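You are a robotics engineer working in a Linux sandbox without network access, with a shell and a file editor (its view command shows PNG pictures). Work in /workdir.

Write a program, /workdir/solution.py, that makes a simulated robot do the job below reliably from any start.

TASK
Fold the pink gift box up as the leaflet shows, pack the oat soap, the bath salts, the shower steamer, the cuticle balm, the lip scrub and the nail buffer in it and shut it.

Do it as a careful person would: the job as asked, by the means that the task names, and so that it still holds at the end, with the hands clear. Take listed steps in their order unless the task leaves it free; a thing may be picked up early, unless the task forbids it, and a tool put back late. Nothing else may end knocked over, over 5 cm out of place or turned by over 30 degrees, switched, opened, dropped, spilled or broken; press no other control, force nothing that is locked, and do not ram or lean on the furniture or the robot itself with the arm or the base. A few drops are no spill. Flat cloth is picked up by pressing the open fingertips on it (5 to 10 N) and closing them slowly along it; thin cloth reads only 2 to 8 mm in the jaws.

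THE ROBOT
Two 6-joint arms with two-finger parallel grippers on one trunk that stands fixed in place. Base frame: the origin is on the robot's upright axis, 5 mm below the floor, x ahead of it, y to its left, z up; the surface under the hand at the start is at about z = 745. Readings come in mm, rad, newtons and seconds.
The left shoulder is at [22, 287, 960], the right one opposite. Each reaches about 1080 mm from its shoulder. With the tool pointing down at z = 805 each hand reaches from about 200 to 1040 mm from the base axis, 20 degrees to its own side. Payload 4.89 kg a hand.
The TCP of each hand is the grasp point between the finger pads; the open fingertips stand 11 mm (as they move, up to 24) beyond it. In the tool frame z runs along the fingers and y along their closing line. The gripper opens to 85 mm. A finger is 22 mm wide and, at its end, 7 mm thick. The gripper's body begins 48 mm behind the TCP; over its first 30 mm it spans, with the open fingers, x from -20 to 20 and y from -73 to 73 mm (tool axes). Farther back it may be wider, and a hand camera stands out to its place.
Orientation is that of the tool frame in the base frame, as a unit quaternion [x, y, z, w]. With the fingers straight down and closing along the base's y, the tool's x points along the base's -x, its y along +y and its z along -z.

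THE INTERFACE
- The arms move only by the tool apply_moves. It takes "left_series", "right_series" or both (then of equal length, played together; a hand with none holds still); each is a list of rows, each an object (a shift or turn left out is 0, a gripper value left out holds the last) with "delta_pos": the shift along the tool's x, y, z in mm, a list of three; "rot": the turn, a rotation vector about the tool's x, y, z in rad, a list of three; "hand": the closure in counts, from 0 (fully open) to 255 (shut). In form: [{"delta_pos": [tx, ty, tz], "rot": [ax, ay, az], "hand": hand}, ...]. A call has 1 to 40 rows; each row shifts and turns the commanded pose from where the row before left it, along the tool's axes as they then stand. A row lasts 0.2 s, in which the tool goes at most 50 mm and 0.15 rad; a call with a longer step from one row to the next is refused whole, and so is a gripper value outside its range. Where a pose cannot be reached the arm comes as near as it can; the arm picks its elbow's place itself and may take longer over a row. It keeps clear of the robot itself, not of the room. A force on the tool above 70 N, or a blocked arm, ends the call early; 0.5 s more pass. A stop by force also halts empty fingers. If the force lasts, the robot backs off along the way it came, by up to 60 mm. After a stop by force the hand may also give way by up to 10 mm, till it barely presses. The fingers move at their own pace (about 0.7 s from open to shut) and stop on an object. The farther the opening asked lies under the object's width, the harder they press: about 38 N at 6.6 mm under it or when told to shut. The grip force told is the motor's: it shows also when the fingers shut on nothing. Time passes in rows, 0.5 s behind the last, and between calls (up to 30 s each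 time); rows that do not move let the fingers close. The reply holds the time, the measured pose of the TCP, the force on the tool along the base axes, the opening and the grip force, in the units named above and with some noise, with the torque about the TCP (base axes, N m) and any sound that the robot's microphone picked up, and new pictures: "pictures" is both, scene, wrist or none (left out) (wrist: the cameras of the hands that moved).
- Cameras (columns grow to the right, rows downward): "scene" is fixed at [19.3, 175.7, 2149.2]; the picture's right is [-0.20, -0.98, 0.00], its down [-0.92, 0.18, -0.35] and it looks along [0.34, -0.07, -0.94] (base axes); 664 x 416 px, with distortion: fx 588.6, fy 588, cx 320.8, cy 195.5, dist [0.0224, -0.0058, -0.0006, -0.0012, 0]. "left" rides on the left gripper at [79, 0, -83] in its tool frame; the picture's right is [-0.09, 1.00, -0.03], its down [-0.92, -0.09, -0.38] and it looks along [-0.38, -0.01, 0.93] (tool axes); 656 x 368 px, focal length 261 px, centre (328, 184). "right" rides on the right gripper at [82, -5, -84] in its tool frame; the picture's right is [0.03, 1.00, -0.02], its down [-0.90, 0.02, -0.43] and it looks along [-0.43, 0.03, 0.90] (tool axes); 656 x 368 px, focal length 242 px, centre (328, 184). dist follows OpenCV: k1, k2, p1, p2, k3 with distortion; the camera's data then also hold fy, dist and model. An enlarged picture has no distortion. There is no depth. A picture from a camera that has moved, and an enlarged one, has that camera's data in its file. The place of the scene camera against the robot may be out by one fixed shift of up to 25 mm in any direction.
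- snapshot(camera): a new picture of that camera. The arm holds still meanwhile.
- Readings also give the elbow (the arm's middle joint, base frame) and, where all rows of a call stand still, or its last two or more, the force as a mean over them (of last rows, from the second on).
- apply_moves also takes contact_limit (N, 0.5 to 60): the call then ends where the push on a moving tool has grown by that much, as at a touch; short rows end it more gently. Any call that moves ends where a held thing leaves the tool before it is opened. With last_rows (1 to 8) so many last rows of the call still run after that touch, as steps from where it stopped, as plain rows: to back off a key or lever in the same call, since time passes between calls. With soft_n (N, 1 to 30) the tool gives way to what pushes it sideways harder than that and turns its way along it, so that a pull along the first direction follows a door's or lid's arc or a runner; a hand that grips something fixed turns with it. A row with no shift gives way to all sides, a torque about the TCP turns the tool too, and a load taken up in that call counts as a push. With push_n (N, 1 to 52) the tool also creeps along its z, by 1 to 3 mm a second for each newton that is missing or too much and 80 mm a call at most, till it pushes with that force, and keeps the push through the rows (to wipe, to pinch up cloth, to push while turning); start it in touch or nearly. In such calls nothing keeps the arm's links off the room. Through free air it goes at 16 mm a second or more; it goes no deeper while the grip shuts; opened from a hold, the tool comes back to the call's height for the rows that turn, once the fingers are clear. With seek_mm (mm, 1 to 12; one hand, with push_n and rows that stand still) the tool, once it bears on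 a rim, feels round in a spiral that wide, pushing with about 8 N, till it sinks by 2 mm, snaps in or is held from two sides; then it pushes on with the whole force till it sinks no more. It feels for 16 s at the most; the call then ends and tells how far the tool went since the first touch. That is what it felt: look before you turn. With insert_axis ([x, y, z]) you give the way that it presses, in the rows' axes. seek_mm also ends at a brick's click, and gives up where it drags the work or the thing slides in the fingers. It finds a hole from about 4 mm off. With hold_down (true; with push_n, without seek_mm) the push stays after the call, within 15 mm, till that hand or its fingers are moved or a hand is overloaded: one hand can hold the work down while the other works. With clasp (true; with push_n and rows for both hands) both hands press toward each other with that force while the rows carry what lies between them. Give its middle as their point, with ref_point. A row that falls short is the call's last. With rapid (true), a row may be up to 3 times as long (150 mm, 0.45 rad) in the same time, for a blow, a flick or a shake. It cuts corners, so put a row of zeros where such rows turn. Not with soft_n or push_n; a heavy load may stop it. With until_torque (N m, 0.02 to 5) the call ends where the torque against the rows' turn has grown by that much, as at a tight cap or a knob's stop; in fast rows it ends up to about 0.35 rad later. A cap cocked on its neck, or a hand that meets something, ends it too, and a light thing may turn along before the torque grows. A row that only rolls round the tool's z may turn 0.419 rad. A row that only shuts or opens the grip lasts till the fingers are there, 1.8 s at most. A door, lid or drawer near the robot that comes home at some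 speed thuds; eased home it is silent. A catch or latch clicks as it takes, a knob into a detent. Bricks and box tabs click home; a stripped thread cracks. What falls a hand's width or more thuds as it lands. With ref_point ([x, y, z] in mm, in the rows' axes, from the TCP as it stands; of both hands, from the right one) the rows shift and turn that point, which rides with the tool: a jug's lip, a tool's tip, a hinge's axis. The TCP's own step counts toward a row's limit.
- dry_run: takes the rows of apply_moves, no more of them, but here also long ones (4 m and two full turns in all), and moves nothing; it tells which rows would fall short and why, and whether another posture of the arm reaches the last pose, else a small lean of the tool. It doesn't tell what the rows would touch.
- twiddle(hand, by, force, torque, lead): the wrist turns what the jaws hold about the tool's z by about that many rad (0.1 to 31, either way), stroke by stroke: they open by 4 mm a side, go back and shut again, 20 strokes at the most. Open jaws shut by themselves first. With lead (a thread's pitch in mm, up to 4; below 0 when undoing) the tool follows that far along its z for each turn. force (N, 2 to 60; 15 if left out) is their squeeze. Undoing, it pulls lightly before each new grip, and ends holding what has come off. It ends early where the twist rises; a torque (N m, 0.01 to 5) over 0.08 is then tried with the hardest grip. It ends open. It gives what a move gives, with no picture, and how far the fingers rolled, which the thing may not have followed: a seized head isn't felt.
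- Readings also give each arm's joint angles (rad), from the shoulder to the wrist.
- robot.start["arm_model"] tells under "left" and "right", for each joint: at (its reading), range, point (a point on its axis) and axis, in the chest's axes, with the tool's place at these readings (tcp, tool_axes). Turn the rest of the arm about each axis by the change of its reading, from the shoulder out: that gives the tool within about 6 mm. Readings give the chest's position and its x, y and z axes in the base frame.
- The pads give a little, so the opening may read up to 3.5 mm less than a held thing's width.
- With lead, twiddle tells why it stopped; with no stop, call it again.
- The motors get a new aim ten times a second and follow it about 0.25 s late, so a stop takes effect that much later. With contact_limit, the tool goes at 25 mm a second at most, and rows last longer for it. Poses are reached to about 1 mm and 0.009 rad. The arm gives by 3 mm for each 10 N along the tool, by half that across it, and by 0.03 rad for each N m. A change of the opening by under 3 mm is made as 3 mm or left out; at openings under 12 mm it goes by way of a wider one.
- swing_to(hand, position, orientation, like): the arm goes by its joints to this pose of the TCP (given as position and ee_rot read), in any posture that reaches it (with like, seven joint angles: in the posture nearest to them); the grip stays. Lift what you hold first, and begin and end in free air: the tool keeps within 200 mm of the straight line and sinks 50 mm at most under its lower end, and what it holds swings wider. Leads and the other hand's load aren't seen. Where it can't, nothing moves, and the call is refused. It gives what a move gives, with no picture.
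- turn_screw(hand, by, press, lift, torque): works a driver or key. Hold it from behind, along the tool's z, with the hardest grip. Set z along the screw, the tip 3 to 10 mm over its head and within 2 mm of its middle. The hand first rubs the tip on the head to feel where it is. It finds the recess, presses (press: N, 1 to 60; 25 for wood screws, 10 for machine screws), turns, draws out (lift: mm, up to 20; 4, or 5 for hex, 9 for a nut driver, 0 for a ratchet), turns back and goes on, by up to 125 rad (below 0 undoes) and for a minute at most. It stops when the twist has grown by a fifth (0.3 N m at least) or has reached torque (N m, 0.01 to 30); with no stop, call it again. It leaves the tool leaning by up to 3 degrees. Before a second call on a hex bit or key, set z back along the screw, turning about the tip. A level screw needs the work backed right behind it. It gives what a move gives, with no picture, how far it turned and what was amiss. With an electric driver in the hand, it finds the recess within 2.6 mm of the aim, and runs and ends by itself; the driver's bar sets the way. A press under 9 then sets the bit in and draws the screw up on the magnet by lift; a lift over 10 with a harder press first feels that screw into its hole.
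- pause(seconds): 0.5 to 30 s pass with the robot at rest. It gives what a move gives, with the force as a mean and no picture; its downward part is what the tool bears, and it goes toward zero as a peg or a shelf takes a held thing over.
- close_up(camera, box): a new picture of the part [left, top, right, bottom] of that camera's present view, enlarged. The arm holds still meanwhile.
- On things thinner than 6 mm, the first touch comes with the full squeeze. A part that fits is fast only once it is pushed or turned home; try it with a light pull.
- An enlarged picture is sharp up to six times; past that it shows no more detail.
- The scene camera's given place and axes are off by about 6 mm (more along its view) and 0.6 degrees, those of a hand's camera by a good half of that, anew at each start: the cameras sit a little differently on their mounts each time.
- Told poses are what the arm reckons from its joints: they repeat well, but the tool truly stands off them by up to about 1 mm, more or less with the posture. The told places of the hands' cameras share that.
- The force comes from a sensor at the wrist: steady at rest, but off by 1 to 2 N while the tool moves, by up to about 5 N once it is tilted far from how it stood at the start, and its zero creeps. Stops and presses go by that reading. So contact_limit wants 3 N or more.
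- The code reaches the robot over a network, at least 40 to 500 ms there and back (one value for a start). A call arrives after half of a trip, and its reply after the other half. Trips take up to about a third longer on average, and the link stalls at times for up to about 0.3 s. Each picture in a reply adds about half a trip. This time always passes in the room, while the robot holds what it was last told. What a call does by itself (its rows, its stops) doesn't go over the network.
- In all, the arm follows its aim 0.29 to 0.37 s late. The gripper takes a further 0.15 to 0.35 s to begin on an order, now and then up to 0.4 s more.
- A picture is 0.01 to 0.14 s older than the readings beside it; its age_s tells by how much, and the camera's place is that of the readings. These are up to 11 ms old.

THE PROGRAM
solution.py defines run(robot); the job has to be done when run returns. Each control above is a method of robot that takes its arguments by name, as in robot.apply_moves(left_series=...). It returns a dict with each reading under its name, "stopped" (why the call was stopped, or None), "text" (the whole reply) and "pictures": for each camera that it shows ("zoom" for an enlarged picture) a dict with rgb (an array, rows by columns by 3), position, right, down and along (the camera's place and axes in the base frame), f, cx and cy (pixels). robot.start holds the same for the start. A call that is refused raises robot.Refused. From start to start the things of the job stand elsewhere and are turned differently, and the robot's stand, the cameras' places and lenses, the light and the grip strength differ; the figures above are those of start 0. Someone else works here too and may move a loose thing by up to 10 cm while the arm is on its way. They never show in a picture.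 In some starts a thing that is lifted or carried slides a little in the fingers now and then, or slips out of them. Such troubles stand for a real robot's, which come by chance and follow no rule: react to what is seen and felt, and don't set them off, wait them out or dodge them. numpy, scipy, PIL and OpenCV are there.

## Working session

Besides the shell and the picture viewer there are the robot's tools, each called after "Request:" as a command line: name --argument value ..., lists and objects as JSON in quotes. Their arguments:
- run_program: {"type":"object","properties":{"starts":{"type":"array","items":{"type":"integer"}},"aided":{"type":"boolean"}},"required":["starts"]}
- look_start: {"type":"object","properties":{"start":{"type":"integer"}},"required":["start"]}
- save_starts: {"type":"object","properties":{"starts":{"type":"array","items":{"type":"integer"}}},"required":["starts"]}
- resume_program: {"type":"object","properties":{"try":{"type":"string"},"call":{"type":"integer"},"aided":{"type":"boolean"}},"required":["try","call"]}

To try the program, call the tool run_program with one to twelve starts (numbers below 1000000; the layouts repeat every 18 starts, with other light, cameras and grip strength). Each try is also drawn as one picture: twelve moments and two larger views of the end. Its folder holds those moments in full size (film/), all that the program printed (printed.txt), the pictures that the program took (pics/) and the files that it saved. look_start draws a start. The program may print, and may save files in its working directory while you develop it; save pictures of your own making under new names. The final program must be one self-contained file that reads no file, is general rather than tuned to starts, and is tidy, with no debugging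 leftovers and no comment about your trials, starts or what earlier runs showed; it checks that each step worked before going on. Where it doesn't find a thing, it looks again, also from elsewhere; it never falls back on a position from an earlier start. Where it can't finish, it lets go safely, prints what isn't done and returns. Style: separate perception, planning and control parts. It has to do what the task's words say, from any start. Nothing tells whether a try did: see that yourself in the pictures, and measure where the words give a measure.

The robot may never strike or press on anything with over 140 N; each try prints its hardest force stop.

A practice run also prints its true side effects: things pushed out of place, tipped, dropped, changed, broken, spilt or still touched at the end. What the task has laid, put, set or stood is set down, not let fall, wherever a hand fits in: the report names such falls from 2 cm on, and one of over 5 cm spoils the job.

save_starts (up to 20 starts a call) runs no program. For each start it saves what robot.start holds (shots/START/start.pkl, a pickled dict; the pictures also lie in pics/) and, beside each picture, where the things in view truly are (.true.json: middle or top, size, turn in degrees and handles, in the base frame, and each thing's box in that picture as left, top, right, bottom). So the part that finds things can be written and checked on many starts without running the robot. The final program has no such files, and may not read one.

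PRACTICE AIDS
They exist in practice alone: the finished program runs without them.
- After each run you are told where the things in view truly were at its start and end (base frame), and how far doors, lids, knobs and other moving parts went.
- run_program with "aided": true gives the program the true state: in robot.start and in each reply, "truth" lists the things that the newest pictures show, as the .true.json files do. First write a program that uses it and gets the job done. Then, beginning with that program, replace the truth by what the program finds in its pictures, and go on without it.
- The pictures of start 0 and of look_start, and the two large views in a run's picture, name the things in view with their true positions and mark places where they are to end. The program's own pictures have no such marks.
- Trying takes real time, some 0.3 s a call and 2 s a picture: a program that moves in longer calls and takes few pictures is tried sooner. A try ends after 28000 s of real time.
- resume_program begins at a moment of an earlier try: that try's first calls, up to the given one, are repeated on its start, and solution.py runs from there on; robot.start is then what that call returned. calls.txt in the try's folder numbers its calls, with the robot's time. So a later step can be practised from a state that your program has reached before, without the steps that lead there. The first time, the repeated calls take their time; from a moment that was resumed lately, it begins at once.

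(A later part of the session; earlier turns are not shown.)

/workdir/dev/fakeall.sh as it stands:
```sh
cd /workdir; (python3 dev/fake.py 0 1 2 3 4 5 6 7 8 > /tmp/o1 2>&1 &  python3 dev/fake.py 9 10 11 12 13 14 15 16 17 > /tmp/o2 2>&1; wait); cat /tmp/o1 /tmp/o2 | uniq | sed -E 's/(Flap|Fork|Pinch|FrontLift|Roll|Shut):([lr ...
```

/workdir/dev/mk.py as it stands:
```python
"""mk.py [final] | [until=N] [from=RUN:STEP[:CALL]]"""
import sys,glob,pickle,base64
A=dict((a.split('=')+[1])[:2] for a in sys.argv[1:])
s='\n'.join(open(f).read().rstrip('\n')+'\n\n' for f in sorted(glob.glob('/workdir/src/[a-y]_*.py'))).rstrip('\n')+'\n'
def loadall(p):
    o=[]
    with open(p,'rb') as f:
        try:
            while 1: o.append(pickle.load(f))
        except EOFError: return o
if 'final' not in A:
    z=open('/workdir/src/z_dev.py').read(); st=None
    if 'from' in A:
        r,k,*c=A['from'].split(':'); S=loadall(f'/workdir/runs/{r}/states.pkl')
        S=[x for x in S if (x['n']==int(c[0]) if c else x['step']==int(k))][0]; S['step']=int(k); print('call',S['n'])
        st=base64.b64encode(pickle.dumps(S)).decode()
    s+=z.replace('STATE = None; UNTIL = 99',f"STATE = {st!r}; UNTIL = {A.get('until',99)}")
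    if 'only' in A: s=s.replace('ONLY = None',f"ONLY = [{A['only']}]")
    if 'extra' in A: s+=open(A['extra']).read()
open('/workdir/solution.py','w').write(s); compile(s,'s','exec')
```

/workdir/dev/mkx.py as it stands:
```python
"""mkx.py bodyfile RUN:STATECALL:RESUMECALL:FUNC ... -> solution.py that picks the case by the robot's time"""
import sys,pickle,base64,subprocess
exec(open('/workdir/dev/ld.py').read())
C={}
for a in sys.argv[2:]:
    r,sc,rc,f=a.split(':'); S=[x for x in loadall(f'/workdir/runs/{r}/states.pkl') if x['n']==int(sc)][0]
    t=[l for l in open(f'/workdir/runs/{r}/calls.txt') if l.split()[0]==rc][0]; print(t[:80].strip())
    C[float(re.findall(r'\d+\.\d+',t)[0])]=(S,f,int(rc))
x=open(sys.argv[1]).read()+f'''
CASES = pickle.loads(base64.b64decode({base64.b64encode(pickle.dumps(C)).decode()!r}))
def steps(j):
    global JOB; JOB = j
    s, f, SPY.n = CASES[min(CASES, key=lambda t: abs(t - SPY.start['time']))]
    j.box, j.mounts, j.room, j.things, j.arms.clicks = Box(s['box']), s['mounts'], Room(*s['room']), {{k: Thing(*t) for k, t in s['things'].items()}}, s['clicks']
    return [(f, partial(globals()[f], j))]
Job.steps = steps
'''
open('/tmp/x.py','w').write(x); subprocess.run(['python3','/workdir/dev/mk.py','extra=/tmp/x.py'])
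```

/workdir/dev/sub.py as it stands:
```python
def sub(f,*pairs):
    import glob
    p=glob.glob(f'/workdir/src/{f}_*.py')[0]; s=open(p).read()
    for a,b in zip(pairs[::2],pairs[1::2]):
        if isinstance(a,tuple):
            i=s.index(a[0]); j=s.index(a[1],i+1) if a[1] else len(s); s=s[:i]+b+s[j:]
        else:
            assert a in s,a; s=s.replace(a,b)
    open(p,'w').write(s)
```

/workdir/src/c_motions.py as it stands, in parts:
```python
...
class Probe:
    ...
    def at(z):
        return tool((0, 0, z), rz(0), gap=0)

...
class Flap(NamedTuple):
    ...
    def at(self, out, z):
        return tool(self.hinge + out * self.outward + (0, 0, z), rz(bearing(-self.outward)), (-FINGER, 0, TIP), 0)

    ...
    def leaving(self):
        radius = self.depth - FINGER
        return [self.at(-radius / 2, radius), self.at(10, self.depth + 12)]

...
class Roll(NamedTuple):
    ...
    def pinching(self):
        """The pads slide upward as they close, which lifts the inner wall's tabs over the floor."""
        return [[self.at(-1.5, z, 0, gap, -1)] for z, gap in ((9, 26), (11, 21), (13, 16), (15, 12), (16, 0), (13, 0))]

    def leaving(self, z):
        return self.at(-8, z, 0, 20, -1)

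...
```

Request:
resume_program --try "078_start2009" --call 236 --aided true

```text
start 2009: the program ran to its end; ended at 549 s after 18 calls; force stops 0; side effects: none; picture: runs/082_start2009/film.png
truly, at the start (base frame, mm): pink gift box middle [420.0, 267.0, 734.0], turned -2.0 degrees; oat soap middle [278.0, 14.0, 749.0], turned 98.0 degrees; pink gift box inside top [420.0, 268.0, 735.0], turned -2.0 degrees; bath salts middle [292.0, -81.0, 751.0], turned -6.0 degrees; shower steamer middle [374.0, 17.0, 751.0], turned -8.0 degrees; cuticle balm middle [346.0, -77.0, 748.0], turned -128.0 degrees; lip scrub middle [448.0, -21.0, 749.0], turned -39.0 degrees; nail buffer middle [460.0, -74.0, 750.0], turned 115.0 degrees; coral towel middle [589.0, -270.0, 755.0], its own corners [[549.0, -157.0, 739.0], [510.0, -264.0, 740.0], [489.0, -383.0, 741.0], [581.0, -176.0, 776.0]], 29% lying open; gift box leaflet middle [712.0, 248.0, 866.0], turned -90.0 degrees; pink gift box right back ear middle [546.0, 378.0, 734.0], turned to 0.0 degrees (shut 90.0, open 0.0); pink gift box right side middle [542.0, 263.0, 734.0], turned to 0.0 degrees (shut 90.0, open 0.0); pink gift box back wall middle [424.0, 383.0, 734.0], turned to -0.0 degrees (shut 90.0, open 0.0); gift board middle [370.0, -43.0, 736.0], turned -90.0 degrees; pink gift box right lid wing middle [541.0, 495.0, 734.0], turned to 0.0 degrees (shut 90.0, open 0.0); pink gift box lid middle [427.0, 495.0, 734.0], turned to 0.0 degrees (shut 90.0, open 0.0)
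truly, at the end (base frame, mm): pink gift box middle [422.0, 306.0, 734.0], turned -1.0 degrees; oat soap middle [278.0, 14.0, 749.0], turned 98.0 degrees; pink gift box inside top [422.0, 307.0, 735.0], turned -1.0 degrees; bath salts middle [292.0, -81.0, 751.0], turned -6.0 degrees; shower steamer middle [374.0, 17.0, 751.0], turned -8.0 degrees; cuticle balm middle [346.0, -77.0, 748.0], turned -128.0 degrees; lip scrub middle [448.0, -21.0, 749.0], turned -39.0 degrees; nail buffer middle [460.0, -74.0, 750.0], turned 115.0 degrees; coral towel middle [589.0, -270.0, 755.0], its own corners [[549.0, -157.0, 739.0], [510.0, -264.0, 740.0], [489.0, -383.0, 741.0], [581.0, -176.0, 776.0]], 29% lying open; pink gift box right lid wing middle [539.0, 536.0, 734.0], turned to 0.0 degrees (shut 90.0, open 0.0); pink gift box lid middle [426.0, 534.0, 734.0], turned to -0.0 degrees (shut 90.0, open 0.0); pink gift box right side middle [518.0, 305.0, 760.0], turned to 90.3 degrees (shut 90.0, open 0.0); pink gift box back wall middle [424.0, 422.0, 734.0], turned to 0.0 degrees (shut 90.0, open 0.0); gift board middle [370.0, -43.0, 736.0], turned -90.0 degrees; pink gift box left back ear middle [318.0, 421.0, 760.0], turned to -21.6 degrees (shut 90.0, open 0.0)
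truly, parts that move: pink gift box right back ear turns from 90 (shut) to 0 (open) degrees: 0 at the start, -27.6 to 0 on the way, -27.6 at the end; pink gift box right side turns from 90 (shut) to 0 (open) degrees: 0 at the start, 0 to 90.3 on the way, 90.3 at the end; pink gift box back wall turns from 90 (shut) to 0 (open) degrees: -0 at the start, -0 to -0 on the way, 0 at the end; pink gift box right lid wing turns from 90 (shut) to 0 (open) degrees: 0 at the start, 0 to 0 on the way, 0 at the end; pink gift box lid turns from 90 (shut) to 0 (open) degrees: 0 at the start, 0 to 0 on the way, -0 at the end; pink gift box inner wall turns from 90 (shut) to 0 (open) degrees: 90.4 at the start, 81.8 to 105.4 on the way, 90.8 at the end; pink gift box front wall turns from 90 (shut) to 0 (open) degrees: 89.2 at the start, 89.2 to 90.1 on the way, 89.5 at the end; pink gift box wall top turns from 90 (shut) to 0 (open) degrees: 80.6 at the start, 74.9 to 88.4 on the way, 88.4 at the end
[]
```

```bash
cd /workdir && cat runs/082_start2009/log.txt runs/082_start2009/trace.txt | sed 's/ O \[.*\]//' | cut -c1-120 | head -32
```

```text
242@530 gap 6.3
247@537   TXT heard: click, click
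247@537   touch right -1.0
249@539   press [-1. -1. 10.]
251@541 done: repinch
237 r [  0.  -78.2   8.3] off [-0.5  1.5  0.2] F [-1.  -3.4  0.7] g 27.3
238 r [  0.  -80.7  10.6] off [-0.4  1.7  0.2] F [-0.  -4.1  0.8] g 22.0
239 r [  0.  -83.2  12.8] off [ 0.   1.8 -1.1] F [ 0.5 -2.8 -0.1] g 17.1
240 r [  0.  -85.2  14.9] off [-0.1  1.9 -1.7] F [ 2.2 -1.7 -3.1] g 14.3
241 r [  0.  -91.2  16. ] off [-0.3  4.  -1.6] F [ 0.1  4.3 -5.4] g 6.3
242 r [  0.  -91.2  13. ] off [-0.3  4.1  1.4] F [-0.7  2.7  1. ] g 6.3
243 r [  0.  -87.7  14.7] off [-0.2  1.9  0. ] F [ 0.1 -0.7 -0.3] g 20.3
244 r [  0.  -87.7  79.7] off [-0.5  2.2  0.5] F [ 0.1 -0.3  0.1] g 20.3
245 r [  0.  -83.2  75.8] off [-0.5  2.2  0.1] F [ 0.  -0.5  0.1] g 0.0
246 r [  0.  -83.2  56.8] off [-0.5  2.3 -0.4] F [-0.2 -0.3  0.4] g 0.0
247 r [  0.  -83.2  46.8] off [-0.2  2.9  6. ] F [ 0.7 -0.7  1.5] g 0.0
248 r [  0.1 -83.3  49.6] off [-0.3  3.1  2.3] F [-2.8 -1.   6.9] g 0.0
249 r [ -0.5 -83.5  47.4] off [0.3 3.8 4.1] F [-1.4 -0.6 10.5] g 0.0
250 r [  0.  -83.2  52.8] off [0.3 2.8 0. ] F [-1.4 -0.4  3.1] g 0.0
251 r [  0.  -83.2  83.8] off [ 0.   2.5 -0.6] F [ 0.  -0.4 -0.6] g 0.0
```

```bash
cd /workdir && python3 - <<'E'
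exec(open('dev/sub.py').read())
sub('c',('        return [[self.at(-1.5, z, 0, gap, -1)] for z, gap in ((9, 26)','    def leaving(self, z)'),'''        return [[self.at(y, z, 0, gap, -1)] for y, z, gap in
                ((-1.5, 9, 26), (-1.5, 11, 21), (-1.5, 13, 16), (-1.5, 15, 12), (1, 16, 0), (1, 13, 0))]

''')
E
timeout 500 bash dev/fakeall.sh 2>&1 | cut -c1-150 | tail -20; python3 dev/mk.py
```

```text
0 l lf r l r l l r l l [0,0,8]:l20 r lf l l l 8s rows=1748
1 l lf r r r l l r l l [-40,-40,0]:l20 r lf l l steamer69/12 l 6s rows=1732
2 l [-40,0,8]:l20 lf l r r l l r l l [0,-80,0]:l20 r lf l l scrub70/12 balm70/12 steamer69/12 buffer68/12 salts54/0 l 7s rows=1776
3 l [-20,0,0]:l20 lf r r r l l r l l r lf l l steamer69/12 l 8s rows=1733
4 l lf l r r l l r l l [20,0,0]:l20 r lf [20,0,-24]:l20 l l salts58/0 Shut:l6 18s rows=1739
5 l lf r r r l l r l l [0,-40,0]:l20 r lf l l l 6s rows=1735
6 l lf r r r l l r l l [20,-80,0]:l20 r lf l l l 7s rows=1645
7 lf [100,40,-8]:l20 l r r r l l r l l [0,-40,8]:l20 r lf [-20,-40,-24]:l20 l l buffer62/12 l 14s rows=1786
8 r [-20,40,8]:l20 lf l r r l l r l [40,-40,0]:l20 l [-20,-40,0]:l20 r lf [0,0,-16]:l20 l l l 17s rows=1855
9 l [-20,0,0]:l20 lf r r r l l r l l [0,0,8]:l20 r lf l l scrub70/12 l 6s rows=1762
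10 l lf l r r l l r l l [-20,-80,0]:l20 r lf l l scrub70/12 l Push:l20 7s rows=1779
11 Flap:rf8 [0,40,16]:l20 [-20,40,16]:l20 r [0,-40,-24]:l20 l r r l l r l [60,-80,0]:l20 Fork:l8 [0,0,8]:l20 r lf [20,40,-16]:l20 l l l 46s rows=1990
12 lf [-60,80,-24]:l20 l l r r l l r l l [20,-80,24]:l20 r lf l l soap69/12 buffer66/24 scrub69/12 balm64/24 l 8s rows=1844
13 l [-80,-40,0]:l20 lf l r r l l r l l [0,-80,16]:l20 r lf l l salts70/12 scrub67/24 steamer70/12 l Push:l20 7s rows=1824
14 lf [0,0,8]:l20 r l l r l l r l [20,-80,0]:l20 l [0,40,8]:l20 r lf [20,120,-16]:l20 l l salts62/12 [0,-80,0]:l20 l 22s rows=1935
15 l [20,0,0]:l20 lf l r r l l r l l [80,-80,0]:l20 r lf l l l 15s rows=1681
16 l [0,40,0]:l20 lf r r r l l r l l [60,-40,0]:l20 r lf l l l 7s rows=1744
17 r [0,0,-8]:l20 lf l r r l l r l [40,-40,0]:l20 l r lf [0,0,-16]:l20 l l l 20s rows=1815
```

Request:
run_program --starts '[2053,2054,2057,2067,2063,2064,2010,2065,2059,2066,2069,2072]' --aided true

```text
start 2053: the program ran to its end; ended at 1208 s after 566 calls; force stops 0; side effects: none; picture: runs/083_start2053/film.png
truly, at the start (base frame, mm): pink gift box middle [692.0, 199.0, 736.0], turned -7.0 degrees; oat soap middle [623.0, -135.0, 751.0], turned 80.0 degrees; pink gift box inside top [692.0, 200.0, 737.0], turned -7.0 degrees; bath salts middle [647.0, -204.0, 754.0], turned -177.0 degrees; shower steamer middle [705.0, -84.0, 752.0], turned -160.0 degrees; cuticle balm middle [739.0, -185.0, 750.0], turned 61.0 degrees; lip scrub middle [792.0, -96.0, 751.0], turned -150.0 degrees; nail buffer middle [813.0, -146.0, 751.0], turned 98.0 degrees; pink gift box left side middle [571.0, 214.0, 736.0], turned to 0.0 degrees (shut 90.0, open 0.0); pink gift box left front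 ear middle [557.0, 99.0, 736.0], turned to -0.0 degrees (shut 90.0, open 0.0); pink gift box front wall middle [677.0, 84.0, 736.0], turned to -0.0 degrees (shut 90.0, open 0.0); pink gift box left back ear middle [586.0, 328.0, 736.0], turned to 0.0 degrees (shut 90.0, open 0.0); pink gift box wall top middle [674.0, 56.0, 736.0], turned to -0.0 degrees (shut 90.0, open 0.0); gift board middle [724.0, -138.0, 738.0], turned -76.0 degrees; pink gift box inner wall middle [670.0, 28.0, 736.0], turned to 0.0 degrees (shut 90.0, open 0.0); pink gift box back wall middle [707.0, 313.0, 736.0], turned to -0.0 degrees (shut 90.0, open 0.0)
truly, at the end (base frame, mm): 
truly, parts that move: pink gift box left side turns from 90 (shut) to 0 (open) degrees: 0 at the start, 0 to 155.8 on the way, 90.5 at the end; pink gift box left front ear turns from 90 (shut) to 0 (open) degrees: -0 at the start, -53.8 to 153.2 on the way, 89.6 at the end; pink gift box front wall turns from 90 (shut) to 0 (open) degrees: -0 at the start, -0 to 90.6 on the way, 89.5 at the end; pink gift box left back ear turns from 90 (shut) to 0 (open) degrees: 0 at the start, -53.7 to 156.5 on the way, 91.1 at the end; pink gift box wall top turns from 90 (shut) to 0 (open) degrees: -0 at the start, -0.4 to 102.8 on the way, 89.2 at the end; pink gift box inner wall turns from 90 (shut) to 0 (open) degrees: 0 at the start, 0 to 105.9 on the way, 90.1 at the end; pink gift box back wall turns from 90 (shut) to 0 (open) degrees: -0 at the start, -0.2 to 87.8 on the way, 87.8 at the end; pink gift box right side turns from 90 (shut) to 0 (open) degrees: 0 at the start, 0 to 153.6 on the way, 90.4 at the end
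[]

start 2054: the program ran to its end; ended at 1257 s after 562 calls; force stops 0; side effects: none; picture: runs/083_start2054/film.png
truly, at the start (base frame, mm): pink gift box middle [784.0, 174.0, 750.0], turned -11.0 degrees; oat soap middle [707.0, -135.0, 766.0], turned -57.0 degrees; pink gift box inside top [785.0, 176.0, 751.0], turned -11.0 degrees; bath salts middle [732.0, -187.0, 768.0], turned -47.0 degrees; shower steamer middle [799.0, -151.0, 768.0], turned 41.0 degrees; cuticle balm middle [792.0, -85.0, 764.0], turned 84.0 degrees; lip scrub middle [862.0, -89.0, 766.0], turned 154.0 degrees; nail buffer middle [911.0, -138.0, 766.0], turned -1.0 degrees; pink gift box left back ear middle [686.0, 310.0, 750.0], turned to 0.0 degrees (shut 90.0, open 0.0); pink gift box left lid wing middle [717.0, 423.0, 750.0], turned to 0.0 degrees (shut 90.0, open 0.0); pink gift box back wall middle [806.0, 288.0, 750.0], turned to -0.0 degrees (shut 90.0, open 0.0); pink gift box lid middle [827.0, 398.0, 750.0], turned to 0.0 degrees (shut 90.0, open 0.0); pink gift box left side middle [664.0, 197.0, 750.0], turned to 0.0 degrees (shut 90.0, open 0.0); pink gift box lid flap middle [847.0, 504.0, 750.0], turned to 0.0 degrees (shut 90.0, open 0.0); pink gift box right back ear middle [926.0, 264.0, 750.0], turned to 0.0 degrees (shut 90.0, open 0.0); pink gift box right lid wing middle [939.0, 381.0, 750.0], turned to 0.0 degrees (shut 90.0, open 0.0)
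truly, at the end (base frame, mm): 
truly, parts that move: pink gift box left back ear turns from 90 (shut) to 0 (open) degrees: 0 at the start, -54.6 to 156.3 on the way, 91.1 at the end; pink gift box left lid wing turns from 90 (shut) to 0 (open) degrees: 0 at the start, 0 to 154.9 on the way, 92.7 at the end; pink gift box back wall turns from 90 (shut) to 0 (open) degrees: -0 at the start, -0.4 to 87.8 on the way, 87.8 at the end; pink gift box lid turns from 90 (shut) to 0 (open) degrees: 0 at the start, -2.2 to 92.6 on the way, 92.6 at the end; pink gift box left side turns from 90 (shut) to 0 (open) degrees: 0 at the start, 0 to 156.1 on the way, 90.6 at the end; pink gift box lid flap turns from 90 (shut) to 0 (open) degrees: 0 at the start, 0 to 133.4 on the way, 87.3 at the end; pink gift box right back ear turns from 90 (shut) to 0 (open) degrees: 0 at the start, -43.3 to 155.2 on the way, 91 at the end; pink gift box right lid wing turns from 90 (shut) to 0 (open) degrees: 0 at the start, 0 to 155.4 on the way, 92.7 at the end
[]

start 2057: the program ran to its end; ended at 1175 s after 550 calls; force stops 0; side effects: none; picture: runs/083_start2057/film.png
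truly, at the start (base frame, mm): pink gift box middle [597.0, 249.0, 742.0], turned 3.0 degrees; oat soap middle [717.0, -76.0, 758.0], turned -1.0 degrees; pink gift box inside top [597.0, 250.0, 743.0], turned 3.0 degrees; bath salts middle [652.0, -28.0, 759.0], turned -152.0 degrees; shower steamer middle [645.0, -249.0, 759.0], turned -85.0 degrees; cuticle balm middle [617.0, -124.0, 757.0], turned -166.0 degrees; lip scrub middle [680.0, -160.0, 757.0], turned -152.0 degrees; nail buffer middle [598.0, -203.0, 758.0], turned -73.0 degrees; gift board middle [643.0, -132.0, 744.0], turned 159.0 degrees; pink gift box left front ear middle [482.0, 125.0, 742.0], turned to -0.0 degrees (shut 90.0, open 0.0); pink gift box front wall middle [604.0, 134.0, 742.0], turned to -0.0 degrees (shut 90.0, open 0.0); pink gift box wall top middle [606.0, 105.0, 742.0], turned to -0.0 degrees (shut 90.0, open 0.0); pink gift box inner wall middle [607.0, 77.0, 742.0], turned to -0.0 degrees (shut 90.0, open 0.0); pink gift box left side middle [475.0, 242.0, 742.0], turned to -0.0 degrees (shut 90.0, open 0.0); pink gift box right front ear middle [726.0, 140.0, 742.0], turned to -0.0 degrees (shut 90.0, open 0.0); pink gift box right side middle [719.0, 256.0, 742.0], turned to 0.0 degrees (shut 90.0, open 0.0)
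truly, at the end (base frame, mm): pink gift box back wall middle [588.0, 342.0, 768.0], turned to 87.8 degrees (shut 90.0, open 0.0); pink gift box lid middle [595.0, 257.0, 794.0], turned to 92.0 degrees (shut 90.0, open 0.0); gift board middle [643.0, -132.0, 744.0], turned 159.0 degrees
truly, parts that move: pink gift box left front ear turns from 90 (shut) to 0 (open) degrees: -0 at the start, -50.5 to 155.6 on the way, 89.6 at the end; pink gift box front wall turns from 90 (shut) to 0 (open) degrees: -0 at the start, -0 to 90.5 on the way, 89.5 at the end; pink gift box wall top turns from 90 (shut) to 0 (open) degrees: -0 at the start, -0 to 101.4 on the way, 88.5 at the end; pink gift box inner wall turns from 90 (shut) to 0 (open) degrees: -0 at the start, -0.1 to 106.6 on the way, 90.7 at the end; pink gift box left side turns from 90 (shut) to 0 (open) degrees: -0 at the start, -0 to 155 on the way, 90.3 at the end; pink gift box right front ear turns from 90 (shut) to 0 (open) degrees: -0 at the start, -52.2 to 152.5 on the way, 89.6 at the end; pink gift box right side turns from 90 (shut) to 0 (open) degrees: 0 at the start, 0 to 155.4 on the way, 90.2 at the end; pink gift box left lid wing turns from 90 (shut) to 0 (open) degrees: 0 at the start, 0 to 154.9 on the way, 92.6 at the end
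['456@988 setback with the lip scrub: the grip was amiss\n']

start 2067: the program ran to its end; ended at 1219 s after 614 calls; force stops 0; side effects: none; picture: runs/083_start2067/film.png
truly, at the start (base frame, mm): pink gift box middle [415.0, 150.0, 747.0], turned 15.0 degrees; oat soap middle [365.0, -131.0, 763.0], turned 30.0 degrees; pink gift box inside top [415.0, 151.0, 748.0], turned 15.0 degrees; bath salts middle [387.0, -204.0, 766.0], turned 146.0 degrees; shower steamer middle [450.0, -133.0, 764.0], turned 176.0 degrees; cuticle balm middle [464.0, -191.0, 762.0], turned -80.0 degrees; lip scrub middle [532.0, -134.0, 764.0], turned 115.0 degrees; nail buffer middle [561.0, -228.0, 763.0], turned 122.0 degrees; coral towel middle [667.0, -417.0, 768.0], its own corners [[619.0, -307.0, 752.0], [587.0, -417.0, 753.0], [575.0, -537.0, 754.0], [652.0, -324.0, 789.0]], 29% lying open; pink gift box right front ear middle [563.0, 70.0, 747.0], turned to -0.0 degrees (shut 90.0, open 0.0); gift box leaflet middle [776.0, 62.0, 879.0], turned -101.0 degrees; pink gift box right side middle [533.0, 182.0, 747.0], turned to 0.0 degrees (shut 90.0, open 0.0); gift board middle [463.0, -174.0, 749.0], turned -93.0 degrees; pink gift box front wall middle [446.0, 38.0, 747.0], turned to -0.0 degrees (shut 90.0, open 0.0); pink gift box wall top middle [453.0, 11.0, 747.0], turned to -0.0 degrees (shut 90.0, open 0.0); pink gift box inner wall middle [461.0, -16.0, 747.0], turned to -0.0 degrees (shut 90.0, open 0.0)
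truly, at the end (base frame, mm): pink gift box inside top [450.0, 154.0, 748.0], turned -14.0 degrees; gift board middle [463.0, -174.0, 749.0], turned -93.0 degrees; coral towel middle [667.0, -417.0, 768.0], its own corners [[619.0, -307.0, 752.0], [587.0, -417.0, 753.0], [575.0, -537.0, 754.0], [652.0, -324.0, 789.0]], 29% lying open
truly, parts that move: pink gift box right front ear turns from 90 (shut) to 0 (open) degrees: -0 at the start, -45.6 to 151.8 on the way, 89.6 at the end; pink gift box right side turns from 90 (shut) to 0 (open) degrees: 0 at the start, 0 to 153.8 on the way, 90 at the end; pink gift box front wall turns from 90 (shut) to 0 (open) degrees: -0 at the start, -0.3 to 90.5 on the way, 89.5 at the end; pink gift box wall top turns from 90 (shut) to 0 (open) degrees: -0 at the start, -0.3 to 100.4 on the way, 88.8 at the end; pink gift box inner wall turns from 90 (shut) to 0 (open) degrees: -0 at the start, -0 to 95 on the way, 90.4 at the end; pink gift box right back ear turns from 90 (shut) to 0 (open) degrees: 0 at the start, -45.6 to 153.6 on the way, 90.2 at the end; pink gift box right lid wing turns from 90 (shut) to 0 (open) degrees: 0 at the start, 0 to 155.4 on the way, 92.9 at the end; pink gift box back wall turns from 90 (shut) to 0 (open) degrees: -0 at the start, -0.1 to 87.8 on the way, 87.8 at the end
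['522@1040 setback with the oat soap: the thing slipped out\n', '540@1075 setback with the bath salts: the grip was amiss\n']

start 2063: the program ran to its end; ended at 1290 s after 574 calls; force stops 0; side effects: none; picture: runs/083_start2063/film.png
truly, at the start (base frame, mm): pink gift box middle [420.0, 267.0, 734.0], turned -2.0 degrees; oat soap middle [278.0, 14.0, 749.0], turned 98.0 degrees; pink gift box inside top [420.0, 268.0, 735.0], turned -2.0 degrees; bath salts middle [292.0, -81.0, 751.0], turned -6.0 degrees; shower steamer middle [374.0, 17.0, 751.0], turned -8.0 degrees; cuticle balm middle [346.0, -77.0, 748.0], turned -128.0 degrees; lip scrub middle [448.0, -21.0, 749.0], turned -39.0 degrees; nail buffer middle [460.0, -74.0, 750.0], turned 115.0 degrees; gift box leaflet middle [712.0, 248.0, 866.0], turned -90.0 degrees; pink gift box right back ear middle [546.0, 378.0, 734.0], turned to 0.0 degrees (shut 90.0, open 0.0); pink gift box right side middle [542.0, 263.0, 734.0], turned to 0.0 degrees (shut 90.0, open 0.0); coral towel middle [589.0, -270.0, 755.0], its own corners [[549.0, -157.0, 739.0], [510.0, -264.0, 740.0], [489.0, -383.0, 741.0], [581.0, -176.0, 776.0]], 29% lying open; pink gift box right lid wing middle [541.0, 495.0, 734.0], turned to 0.0 degrees (shut 90.0, open 0.0); pink gift box back wall middle [424.0, 383.0, 734.0], turned to -0.0 degrees (shut 90.0, open 0.0); pink gift box right front ear middle [538.0, 147.0, 734.0], turned to -0.0 degrees (shut 90.0, open 0.0); pink gift box lid middle [427.0, 495.0, 734.0], turned to 0.0 degrees (shut 90.0, open 0.0)
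truly, at the end (base frame, mm): pink gift box inside top [364.0, 277.0, 735.0], turned -22.0 degrees; coral towel middle [589.0, -270.0, 755.0], its own corners [[549.0, -157.0, 739.0], [510.0, -264.0, 740.0], [489.0, -383.0, 741.0], [581.0, -176.0, 776.0]], 29% lying open; pink gift box back wall middle [398.0, 359.0, 760.0], turned to 87.8 degrees (shut 90.0, open 0.0); gift board middle [370.0, -42.0, 736.0], turned -90.0 degrees; pink gift box lid middle [366.0, 280.0, 784.0], turned to 93.3 degrees (shut 90.0, open 0.0)
truly, parts that move: pink gift box right back ear turns from 90 (shut) to 0 (open) degrees: 0 at the start, -48.5 to 154.4 on the way, 90.5 at the end; pink gift box right side turns from 90 (shut) to 0 (open) degrees: 0 at the start, 0 to 154.5 on the way, 90.2 at the end; pink gift box right lid wing turns from 90 (shut) to 0 (open) degrees: 0 at the start, 0 to 153.9 on the way, 91.9 at the end; pink gift box back wall turns from 90 (shut) to 0 (open) degrees: -0 at the start, -0 to 87.9 on the way, 87.8 at the end; pink gift box right front ear turns from 90 (shut) to 0 (open) degrees: -0 at the start, -48.5 to 154.5 on the way, 89.6 at the end; pink gift box lid turns from 90 (shut) to 0 (open) degrees: 0 at the start, -2.4 to 93.3 on the way, 93.3 at the end; pink gift box front wall turns from 90 (shut) to 0 (open) degrees: -0 at the start, -0.2 to 90.5 on the way, 89.5 at the end; pink gift box left side turns from 90 (shut) to 0 (open) degrees: 0 at the start, 0 to 154.9 on the way, 90.3 at the end
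[]

start 2064: the program ran to its end; ended at 1014 s after 658 calls; force stops 0; side effects: none; picture: runs/083_start2064/film.png
truly, at the start (base frame, mm): pink gift box middle [802.0, 130.0, 744.0], turned 25.0 degrees; oat soap middle [774.0, -58.0, 762.0], turned -178.0 degrees; pink gift box inside top [802.0, 131.0, 745.0], turned 25.0 degrees; bath salts middle [777.0, -128.0, 762.0], turned -69.0 degrees; shower steamer middle [848.0, -63.0, 762.0], turned -66.0 degrees; cuticle balm middle [955.0, -66.0, 759.0], turned -142.0 degrees; lip scrub middle [851.0, -122.0, 761.0], turned 114.0 degrees; nail buffer middle [928.0, -144.0, 760.0], turned -92.0 degrees; pink gift box left lid wing middle [602.0, 292.0, 744.0], turned to 0.0 degrees (shut 90.0, open 0.0); pink gift box lid middle [706.0, 336.0, 744.0], turned to 0.0 degrees (shut 90.0, open 0.0); pink gift box left back ear middle [643.0, 183.0, 744.0], turned to 0.0 degrees (shut 90.0, open 0.0); pink gift box back wall middle [753.0, 235.0, 744.0], turned to 0.0 degrees (shut 90.0, open 0.0); pink gift box lid flap middle [660.0, 434.0, 744.0], turned to -0.0 degrees (shut 90.0, open 0.0); pink gift box right lid wing middle [806.0, 388.0, 744.0], turned to -0.0 degrees (shut 90.0, open 0.0); pink gift box left side middle [692.0, 78.0, 744.0], turned to 0.0 degrees (shut 90.0, open 0.0); pink gift box right back ear middle [864.0, 286.0, 744.0], turned to 0.0 degrees (shut 90.0, open 0.0)
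truly, at the end (base frame, mm): pink gift box middle [744.0, 191.0, 744.0], turned 20.0 degrees; oat soap middle [774.0, -54.0, 761.0], turned -179.0 degrees; pink gift box inside top [743.0, 192.0, 745.0], turned 20.0 degrees; bath salts middle [775.0, -125.0, 761.0], turned -70.0 degrees; shower steamer middle [847.0, -61.0, 761.0], turned -67.0 degrees; cuticle balm middle [954.0, -65.0, 759.0], turned -142.0 degrees; lip scrub middle [850.0, -120.0, 761.0], turned 113.0 degrees; nail buffer middle [926.0, -143.0, 760.0], turned -93.0 degrees; pink gift box left lid wing middle [558.0, 370.0, 744.0], turned to -0.0 degrees (shut 90.0, open 0.0); pink gift box lid flap middle [628.0, 507.0, 744.0], turned to 0.0 degrees (shut 90.0, open 0.0)
truly, parts that move: pink gift box left lid wing turns from 90 (shut) to 0 (open) degrees: 0 at the start, 0 to 0 on the way, -0 at the end; pink gift box lid turns from 90 (shut) to 0 (open) degrees: 0 at the start, 0 to 0 on the way, -0 at the end; pink gift box left back ear turns from 90 (shut) to 0 (open) degrees: 0 at the start, -50.3 to 0.2 on the way, -26.5 at the end; pink gift box back wall turns from 90 (shut) to 0 (open) degrees: 0 at the start, 0 to 0.2 on the way, 0 at the end; pink gift box lid flap turns from 90 (shut) to 0 (open) degrees: -0 at the start, -0 to -0 on the way, 0 at the end; pink gift box right lid wing turns from 90 (shut) to 0 (open) degrees: -0 at the start, -0 to -0 on the way, -0 at the end; pink gift box left side turns from 90 (shut) to 0 (open) degrees: 0 at the start, 0 to 154.9 on the way, 86.1 at the end; pink gift box right back ear turns from 90 (shut) to 0 (open) degrees: 0 at the start, -50.4 to 0 on the way, -26.4 at the end
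["298@581 setback: the card's edge kept slipping off the finger\n", "417@724 setback: the card's edge kept slipping off the finger\n", "536@865 setback: the card's edge kept slipping off the finger\n", "654@1003 setback: the card's edge kept slipping off the finger\n"]

start 2010: the program ran to its end; ended at 1136 s after 636 calls; force stops 0; side effects: gift board was pushed out of place; picture: runs/083_start2010/film.png
truly, at the start (base frame, mm): pink gift box middle [802.0, 130.0, 744.0], turned 25.0 degrees; oat soap middle [774.0, -57.0, 762.0], turned -178.0 degrees; pink gift box inside top [802.0, 131.0, 745.0], turned 25.0 degrees; bath salts middle [777.0, -128.0, 762.0], turned -69.0 degrees; shower steamer middle [848.0, -64.0, 762.0], turned -66.0 degrees; cuticle balm middle [955.0, -66.0, 759.0], turned -142.0 degrees; lip scrub middle [851.0, -122.0, 761.0], turned 114.0 degrees; nail buffer middle [928.0, -144.0, 760.0], turned -92.0 degrees; pink gift box left lid wing middle [602.0, 292.0, 744.0], turned to 0.0 degrees (shut 90.0, open 0.0); pink gift box left back ear middle [643.0, 183.0, 744.0], turned to 0.0 degrees (shut 90.0, open 0.0); pink gift box lid middle [706.0, 336.0, 744.0], turned to 0.0 degrees (shut 90.0, open 0.0); pink gift box back wall middle [753.0, 235.0, 744.0], turned to 0.0 degrees (shut 90.0, open 0.0); pink gift box lid flap middle [660.0, 434.0, 744.0], turned to -0.0 degrees (shut 90.0, open 0.0); pink gift box left side middle [692.0, 78.0, 744.0], turned to 0.1 degrees (shut 90.0, open 0.0); gift board middle [855.0, -109.0, 747.0], turned -99.0 degrees; pink gift box left front ear middle [742.0, -27.0, 744.0], turned to 0.0 degrees (shut 90.0, open 0.0)
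truly, at the end (base frame, mm): pink gift box middle [713.0, 185.0, 744.0], turned 7.0 degrees; oat soap middle [698.0, -56.0, 761.0], turned -171.0 degrees; pink gift box inside top [713.0, 186.0, 745.0], turned 7.0 degrees; bath salts middle [711.0, -125.0, 761.0], turned -62.0 degrees; shower steamer middle [772.0, -52.0, 761.0], turned -58.0 degrees; cuticle balm middle [878.0, -40.0, 760.0], turned -134.0 degrees; lip scrub middle [783.0, -109.0, 760.0], turned 122.0 degrees; nail buffer middle [862.0, -120.0, 760.0], turned -84.0 degrees; pink gift box left lid wing middle [571.0, 400.0, 744.0], turned to -0.0 degrees (shut 90.0, open 0.0)
truly, parts that move: pink gift box left lid wing turns from 90 (shut) to 0 (open) degrees: 0 at the start, 0 to 0 on the way, -0 at the end; pink gift box left back ear turns from 90 (shut) to 0 (open) degrees: 0 at the start, -55.6 to 0.3 on the way, -30 at the end; pink gift box lid turns from 90 (shut) to 0 (open) degrees: 0 at the start, 0 to 0 on the way, -0 at the end; pink gift box back wall turns from 90 (shut) to 0 (open) degrees: 0 at the start, -0.3 to 0.1 on the way, 0 at the end; pink gift box lid flap turns from 90 (shut) to 0 (open) degrees: -0 at the start, -0 to -0 on the way, 0 at the end; pink gift box left side turns from 90 (shut) to 0 (open) degrees: 0.1 at the start, -3 to 156.3 on the way, 87.1 at the end; pink gift box left front ear turns from 90 (shut) to 0 (open) degrees: 0 at the start, -55.7 to 153.7 on the way, 90.3 at the end; pink gift box right lid wing turns from 90 (shut) to 0 (open) degrees: -0 at the start, -0 to -0 on the way, -0 at the end
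["279@605 setback: the card's edge kept slipping off the finger\n", '395@776 setback: an arm fell short of its goal\n', "514@951 setback: the card's edge kept slipping off the finger\n", "632@1122 setback: the card's edge kept slipping off the finger\n"]

start 2065: the program ran to its end; ended at 813 s after 564 calls; force stops 0; side effects: none; picture: runs/083_start2065/film.png
truly, at the start (base frame, mm): pink gift box middle [840.0, 261.0, 736.0], turned -8.0 degrees; oat soap middle [685.0, -210.0, 753.0], turned -6.0 degrees; pink gift box inside top [840.0, 262.0, 737.0], turned -8.0 degrees; bath salts middle [753.0, -259.0, 755.0], turned -80.0 degrees; shower steamer middle [689.0, -130.0, 754.0], turned -96.0 degrees; cuticle balm middle [772.0, -166.0, 750.0], turned 171.0 degrees; lip scrub middle [693.0, -55.0, 752.0], turned -108.0 degrees; nail buffer middle [777.0, -89.0, 752.0], turned -129.0 degrees; pink gift box left side middle [719.0, 279.0, 736.0], turned to 0.0 degrees (shut 90.0, open 0.0); pink gift box left back ear middle [736.0, 393.0, 736.0], turned to 0.0 degrees (shut 90.0, open 0.0); pink gift box left front ear middle [702.0, 164.0, 736.0], turned to -0.0 degrees (shut 90.0, open 0.0); gift board middle [731.0, -153.0, 738.0], turned -8.0 degrees; pink gift box back wall middle [857.0, 375.0, 736.0], turned to -0.0 degrees (shut 90.0, open 0.0); pink gift box left lid wing middle [762.0, 507.0, 736.0], turned to 0.0 degrees (shut 90.0, open 0.0); pink gift box front wall middle [823.0, 147.0, 736.0], turned to -0.0 degrees (shut 90.0, open 0.0); pink gift box wall top middle [819.0, 118.0, 736.0], turned to -0.0 degrees (shut 90.0, open 0.0)
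truly, at the end (base frame, mm): pink gift box middle [760.0, 223.0, 736.0], turned -2.0 degrees; oat soap middle [685.0, -210.0, 753.0], turned -6.0 degrees; pink gift box inside top [760.0, 224.0, 737.0], turned -2.0 degrees; bath salts middle [753.0, -259.0, 755.0], turned -80.0 degrees; shower steamer middle [689.0, -130.0, 754.0], turned -96.0 degrees; cuticle balm middle [772.0, -166.0, 750.0], turned 171.0 degrees; lip scrub middle [693.0, -55.0, 752.0], turned -108.0 degrees; nail buffer middle [777.0, -89.0, 752.0], turned -129.0 degrees
truly, parts that move: pink gift box left side turns from 90 (shut) to 0 (open) degrees: 0 at the start, 0 to 154.8 on the way, 85.5 at the end; pink gift box left back ear turns from 90 (shut) to 0 (open) degrees: 0 at the start, -49.6 to 0 on the way, -26.2 at the end; pink gift box left front ear turns from 90 (shut) to 0 (open) degrees: -0 at the start, -49.6 to 156.7 on the way, 91.9 at the end; pink gift box back wall turns from 90 (shut) to 0 (open) degrees: -0 at the start, -0.3 to 0.2 on the way, 0 at the end; pink gift box left lid wing turns from 90 (shut) to 0 (open) degrees: 0 at the start, 0 to 0 on the way, 0 at the end; pink gift box front wall turns from 90 (shut) to 0 (open) degrees: -0 at the start, -1.3 to 3.2 on the way, 0.2 at the end; pink gift box wall top turns from 90 (shut) to 0 (open) degrees: -0 at the start, -0.2 to 0.9 on the way, 0.5 at the end; pink gift box right side turns from 90 (shut) to 0 (open) degrees: 0 at the start, 0 to 152.8 on the way, 90.7 at the end
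["249@446 setback: the card's edge kept slipping off the finger\n", "346@559 setback: the card's edge kept slipping off the finger\n", "446@673 setback: the card's edge kept slipping off the finger\n", "560@801 setback: the card's edge kept slipping off the finger\n"]

start 2059: the program ran to its end; ended at 1166 s after 571 calls; force stops 0; side effects: none; picture: runs/083_start2059/film.png
truly, at the start (base frame, mm): pink gift box middle [331.0, 104.0, 738.0], turned 5.0 degrees; oat soap middle [389.0, -135.0, 755.0], turned 85.0 degrees; pink gift box inside top [330.0, 105.0, 739.0], turned 5.0 degrees; bath salts middle [321.0, -138.0, 756.0], turned -83.0 degrees; shower steamer middle [371.0, -247.0, 755.0], turned 137.0 degrees; cuticle balm middle [307.0, -259.0, 753.0], turned -96.0 degrees; lip scrub middle [373.0, -334.0, 754.0], turned -37.0 degrees; nail buffer middle [310.0, -322.0, 754.0], turned 66.0 degrees; gift box leaflet middle [754.0, 55.0, 870.0], turned -99.0 degrees; pink gift box right front ear middle [463.0, -1.0, 738.0], turned to -0.0 degrees (shut 90.0, open 0.0); coral towel middle [580.0, -449.0, 759.0], its own corners [[538.0, -336.0, 743.0], [501.0, -445.0, 743.0], [483.0, -564.0, 744.0], [570.0, -355.0, 780.0]], 29% lying open; pink gift box right side middle [452.0, 115.0, 738.0], turned to 0.0 degrees (shut 90.0, open 0.0); pink gift box wall top middle [344.0, -40.0, 738.0], turned to -0.0 degrees (shut 90.0, open 0.0); pink gift box inner wall middle [347.0, -68.0, 738.0], turned to -0.0 degrees (shut 90.0, open 0.0); pink gift box front wall middle [341.0, -12.0, 738.0], turned to -0.0 degrees (shut 90.0, open 0.0); pink gift box right back ear middle [441.0, 229.0, 738.0], turned to 0.0 degrees (shut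 90.0, open 0.0)
truly, at the end (base frame, mm): gift board middle [344.0, -251.0, 740.0], turned 176.0 degrees; coral towel middle [580.0, -449.0, 759.0], its own corners [[538.0, -336.0, 743.0], [501.0, -445.0, 743.0], [483.0, -564.0, 744.0], [570.0, -355.0, 780.0]], 29% lying open; pink gift box wall top middle [435.0, -22.0, 790.0], turned to 88.7 degrees (shut 90.0, open 0.0); pink gift box front wall middle [434.0, -25.0, 764.0], turned to 89.5 degrees (shut 90.0, open 0.0); pink gift box lid flap middle [436.0, -16.0, 770.0], turned to 88.1 degrees (shut 90.0, open 0.0); pink gift box inner wall middle [435.0, -20.0, 765.0], turned to 90.5 degrees (shut 90.0, open 0.0)
truly, parts that move: pink gift box right front ear turns from 90 (shut) to 0 (open) degrees: -0 at the start, -48.6 to 153.1 on the way, 89.6 at the end; pink gift box right side turns from 90 (shut) to 0 (open) degrees: 0 at the start, 0 to 154.5 on the way, 90.2 at the end; pink gift box wall top turns from 90 (shut) to 0 (open) degrees: -0 at the start, -0.6 to 99.7 on the way, 88.7 at the end; pink gift box inner wall turns from 90 (shut) to 0 (open) degrees: -0 at the start, -0.4 to 105.7 on the way, 90.5 at the end; pink gift box front wall turns from 90 (shut) to 0 (open) degrees: -0 at the start, -0 to 90.5 on the way, 89.5 at the end; pink gift box right back ear turns from 90 (shut) to 0 (open) degrees: 0 at the start, -48.5 to 157.1 on the way, 91.3 at the end; pink gift box back wall turns from 90 (shut) to 0 (open) degrees: -0 at the start, -0.2 to 87.8 on the way, 87.8 at the end; pink gift box left side turns from 90 (shut) to 0 (open) degrees: -0 at the start, -0 to 154.7 on the way, 90.2 at the end
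['497@1018 setback with the cuticle balm: the grip was amiss\n']

start 2066: the program ran to its end; ended at 1290 s after 671 calls; force stops 0; side effects: none; picture: runs/083_start2066/film.png
truly, at the start (base frame, mm): pink gift box middle [383.0, 185.0, 742.0], turned -12.0 degrees; oat soap middle [314.0, -64.0, 758.0], turned 99.0 degrees; pink gift box inside top [383.0, 186.0, 743.0], turned -12.0 degrees; bath salts middle [296.0, -124.0, 759.0], turned -55.0 degrees; shower steamer middle [500.0, -114.0, 758.0], turned -29.0 degrees; cuticle balm middle [377.0, -142.0, 756.0], turned -129.0 degrees; lip scrub middle [394.0, -73.0, 757.0], turned 99.0 degrees; nail buffer middle [461.0, -169.0, 758.0], turned -67.0 degrees; gift box leaflet middle [721.0, 200.0, 874.0], turned -82.0 degrees; pink gift box right back ear middle [527.0, 271.0, 742.0], turned to 0.0 degrees (shut 90.0, open 0.0); pink gift box right lid wing middle [543.0, 386.0, 742.0], turned to 0.0 degrees (shut 90.0, open 0.0); pink gift box right side middle [502.0, 158.0, 742.0], turned to 0.0 degrees (shut 90.0, open 0.0); coral towel middle [621.0, -360.0, 763.0], its own corners [[579.0, -248.0, 747.0], [541.0, -356.0, 747.0], [523.0, -475.0, 748.0], [611.0, -266.0, 784.0]], 29% lying open; gift board middle [394.0, -123.0, 744.0], turned -103.0 degrees; pink gift box back wall middle [408.0, 298.0, 742.0], turned to -0.0 degrees (shut 90.0, open 0.0); pink gift box lid middle [432.0, 407.0, 742.0], turned to 0.0 degrees (shut 90.0, open 0.0)
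truly, at the end (base frame, mm): coral towel middle [621.0, -360.0, 763.0], its own corners [[579.0, -248.0, 747.0], [541.0, -356.0, 747.0], [523.0, -475.0, 748.0], [611.0, -266.0, 784.0]], 29% lying open; gift board middle [393.0, -122.0, 744.0], turned -103.0 degrees; pink gift box back wall middle [399.0, 310.0, 768.0], turned to 87.8 degrees (shut 90.0, open 0.0)
truly, parts that move: pink gift box right back ear turns from 90 (shut) to 0 (open) degrees: 0 at the start, -46.5 to 155.2 on the way, 90.4 at the end; pink gift box right lid wing turns from 90 (shut) to 0 (open) degrees: 0 at the start, 0 to 155.1 on the way, 92.7 at the end; pink gift box right side turns from 90 (shut) to 0 (open) degrees: 0 at the start, 0 to 154 on the way, 90.1 at the end; pink gift box back wall turns from 90 (shut) to 0 (open) degrees: -0 at the start, -0.5 to 87.8 on the way, 87.8 at the end; pink gift box lid turns from 90 (shut) to 0 (open) degrees: 0 at the start, -2.1 to 92.7 on the way, 92.7 at the end; pink gift box lid flap turns from 90 (shut) to 0 (open) degrees: 0 at the start, 0 to 135.4 on the way, 87.2 at the end; pink gift box front wall turns from 90 (shut) to 0 (open) degrees: -0 at the start, -0.5 to 90.5 on the way, 89.5 at the end; pink gift box left side turns from 90 (shut) to 0 (open) degrees: 0 at the start, 0 to 152.8 on the way, 90.5 at the end
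["253@467 setback: the card's edge kept slipping off the finger\n"]

start 2069: the program ran to its end; ended at 1181 s after 580 calls; force stops 0; side effects: none; picture: runs/083_start2069/film.png
truly, at the start (base frame, mm): pink gift box middle [417.0, 233.0, 743.0], turned 14.0 degrees; oat soap middle [382.0, -219.0, 758.0], turned 150.0 degrees; pink gift box inside top [417.0, 234.0, 744.0], turned 14.0 degrees; bath salts middle [448.0, -249.0, 760.0], turned 81.0 degrees; shower steamer middle [380.0, -147.0, 761.0], turned 177.0 degrees; cuticle balm middle [467.0, -158.0, 757.0], turned 18.0 degrees; lip scrub middle [386.0, -27.0, 758.0], turned 63.0 degrees; nail buffer middle [480.0, -57.0, 758.0], turned -176.0 degrees; coral towel middle [629.0, -348.0, 764.0], its own corners [[593.0, -233.0, 748.0], [550.0, -339.0, 749.0], [526.0, -457.0, 750.0], [624.0, -253.0, 785.0]], 29% lying open; gift box leaflet middle [752.0, 126.0, 875.0], turned -100.0 degrees; pink gift box right front ear middle [563.0, 148.0, 743.0], turned to -0.0 degrees (shut 90.0, open 0.0); pink gift box front wall middle [445.0, 121.0, 743.0], turned to -0.0 degrees (shut 90.0, open 0.0); pink gift box wall top middle [451.0, 93.0, 743.0], turned to -0.0 degrees (shut 90.0, open 0.0); pink gift box inner wall middle [458.0, 66.0, 743.0], turned to -0.0 degrees (shut 90.0, open 0.0); pink gift box right side middle [536.0, 262.0, 743.0], turned to 0.0 degrees (shut 90.0, open 0.0); pink gift box left front ear middle [326.0, 91.0, 743.0], turned to -0.0 degrees (shut 90.0, open 0.0)
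truly, at the end (base frame, mm): pink gift box inside top [494.0, 277.0, 744.0], turned 1.0 degrees; gift board middle [420.0, -143.0, 745.0], turned -5.0 degrees; coral towel middle [629.0, -348.0, 764.0], its own corners [[593.0, -233.0, 748.0], [550.0, -339.0, 749.0], [526.0, -457.0, 750.0], [624.0, -253.0, 785.0]], 29% lying open; pink gift box back wall middle [493.0, 366.0, 769.0], turned to 87.8 degrees (shut 90.0, open 0.0); pink gift box lid middle [494.0, 281.0, 796.0], turned to 92.0 degrees (shut 90.0, open 0.0)
truly, parts that move: pink gift box right front ear turns from 90 (shut) to 0 (open) degrees: -0 at the start, -48.4 to 154 on the way, 89.6 at the end; pink gift box front wall turns from 90 (shut) to 0 (open) degrees: -0 at the start, -0.3 to 90.5 on the way, 89.5 at the end; pink gift box wall top turns from 90 (shut) to 0 (open) degrees: -0 at the start, -0.5 to 102.2 on the way, 88.6 at the end; pink gift box inner wall turns from 90 (shut) to 0 (open) degrees: -0 at the start, -0.3 to 106.1 on the way, 90.6 at the end; pink gift box right side turns from 90 (shut) to 0 (open) degrees: 0 at the start, 0 to 154.4 on the way, 90.2 at the end; pink gift box left front ear turns from 90 (shut) to 0 (open) degrees: -0 at the start, -51.5 to 156.3 on the way, 89.6 at the end; pink gift box right lid wing turns from 90 (shut) to 0 (open) degrees: 0 at the start, 0 to 155.7 on the way, 93 at the end; pink gift box right back ear turns from 90 (shut) to 0 (open) degrees: 0 at the start, -48.3 to 154.6 on the way, 90.8 at the end
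[]

start 2072: the program ran to its end; ended at 1309 s after 600 calls; force stops 0; side effects: none; picture: runs/083_start2072/film.png
truly, at the start (base frame, mm): pink gift box middle [784.0, 174.0, 750.0], turned -11.0 degrees; oat soap middle [707.0, -135.0, 766.0], turned -57.0 degrees; pink gift box inside top [785.0, 176.0, 751.0], turned -11.0 degrees; bath salts middle [732.0, -187.0, 768.0], turned -47.0 degrees; shower steamer middle [799.0, -151.0, 768.0], turned 41.0 degrees; cuticle balm middle [792.0, -85.0, 764.0], turned 84.0 degrees; lip scrub middle [862.0, -89.0, 766.0], turned 154.0 degrees; nail buffer middle [911.0, -138.0, 766.0], turned -1.0 degrees; pink gift box left side middle [664.0, 197.0, 750.0], turned to 0.0 degrees (shut 90.0, open 0.0); pink gift box left back ear middle [686.0, 310.0, 750.0], turned to 0.0 degrees (shut 90.0, open 0.0); pink gift box left front ear middle [643.0, 83.0, 750.0], turned to -0.0 degrees (shut 90.0, open 0.0); pink gift box left lid wing middle [717.0, 423.0, 750.0], turned to 0.0 degrees (shut 90.0, open 0.0); pink gift box back wall middle [806.0, 288.0, 750.0], turned to -0.0 degrees (shut 90.0, open 0.0); pink gift box front wall middle [763.0, 61.0, 750.0], turned to -0.0 degrees (shut 90.0, open 0.0); pink gift box lid middle [827.0, 398.0, 750.0], turned to 0.0 degrees (shut 90.0, open 0.0); pink gift box wall top middle [757.0, 33.0, 750.0], turned to -0.0 degrees (shut 90.0, open 0.0)
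truly, at the end (base frame, mm): 
truly, parts that move: pink gift box left side turns from 90 (shut) to 0 (open) degrees: 0 at the start, 0 to 153.9 on the way, 90.4 at the end; pink gift box left back ear turns from 90 (shut) to 0 (open) degrees: 0 at the start, -45.9 to 157.1 on the way, 91.5 at the end; pink gift box left front ear turns from 90 (shut) to 0 (open) degrees: -0 at the start, -46 to 154.3 on the way, 89.6 at the end; pink gift box left lid wing turns from 90 (shut) to 0 (open) degrees: 0 at the start, 0 to 155.1 on the way, 92.7 at the end; pink gift box back wall turns from 90 (shut) to 0 (open) degrees: -0 at the start, -0.3 to 87.9 on the way, 87.9 at the end; pink gift box front wall turns from 90 (shut) to 0 (open) degrees: -0 at the start, -0.9 to 90.5 on the way, 89.5 at the end; pink gift box lid turns from 90 (shut) to 0 (open) degrees: 0 at the start, -2.1 to 92.9 on the way, 92.9 at the end; pink gift box wall top turns from 90 (shut) to 0 (open) degrees: -0 at the start, -0.4 to 101.9 on the way, 88.5 at the end
['503@1108 setback with the nail buffer: the thing slipped out\n']
```

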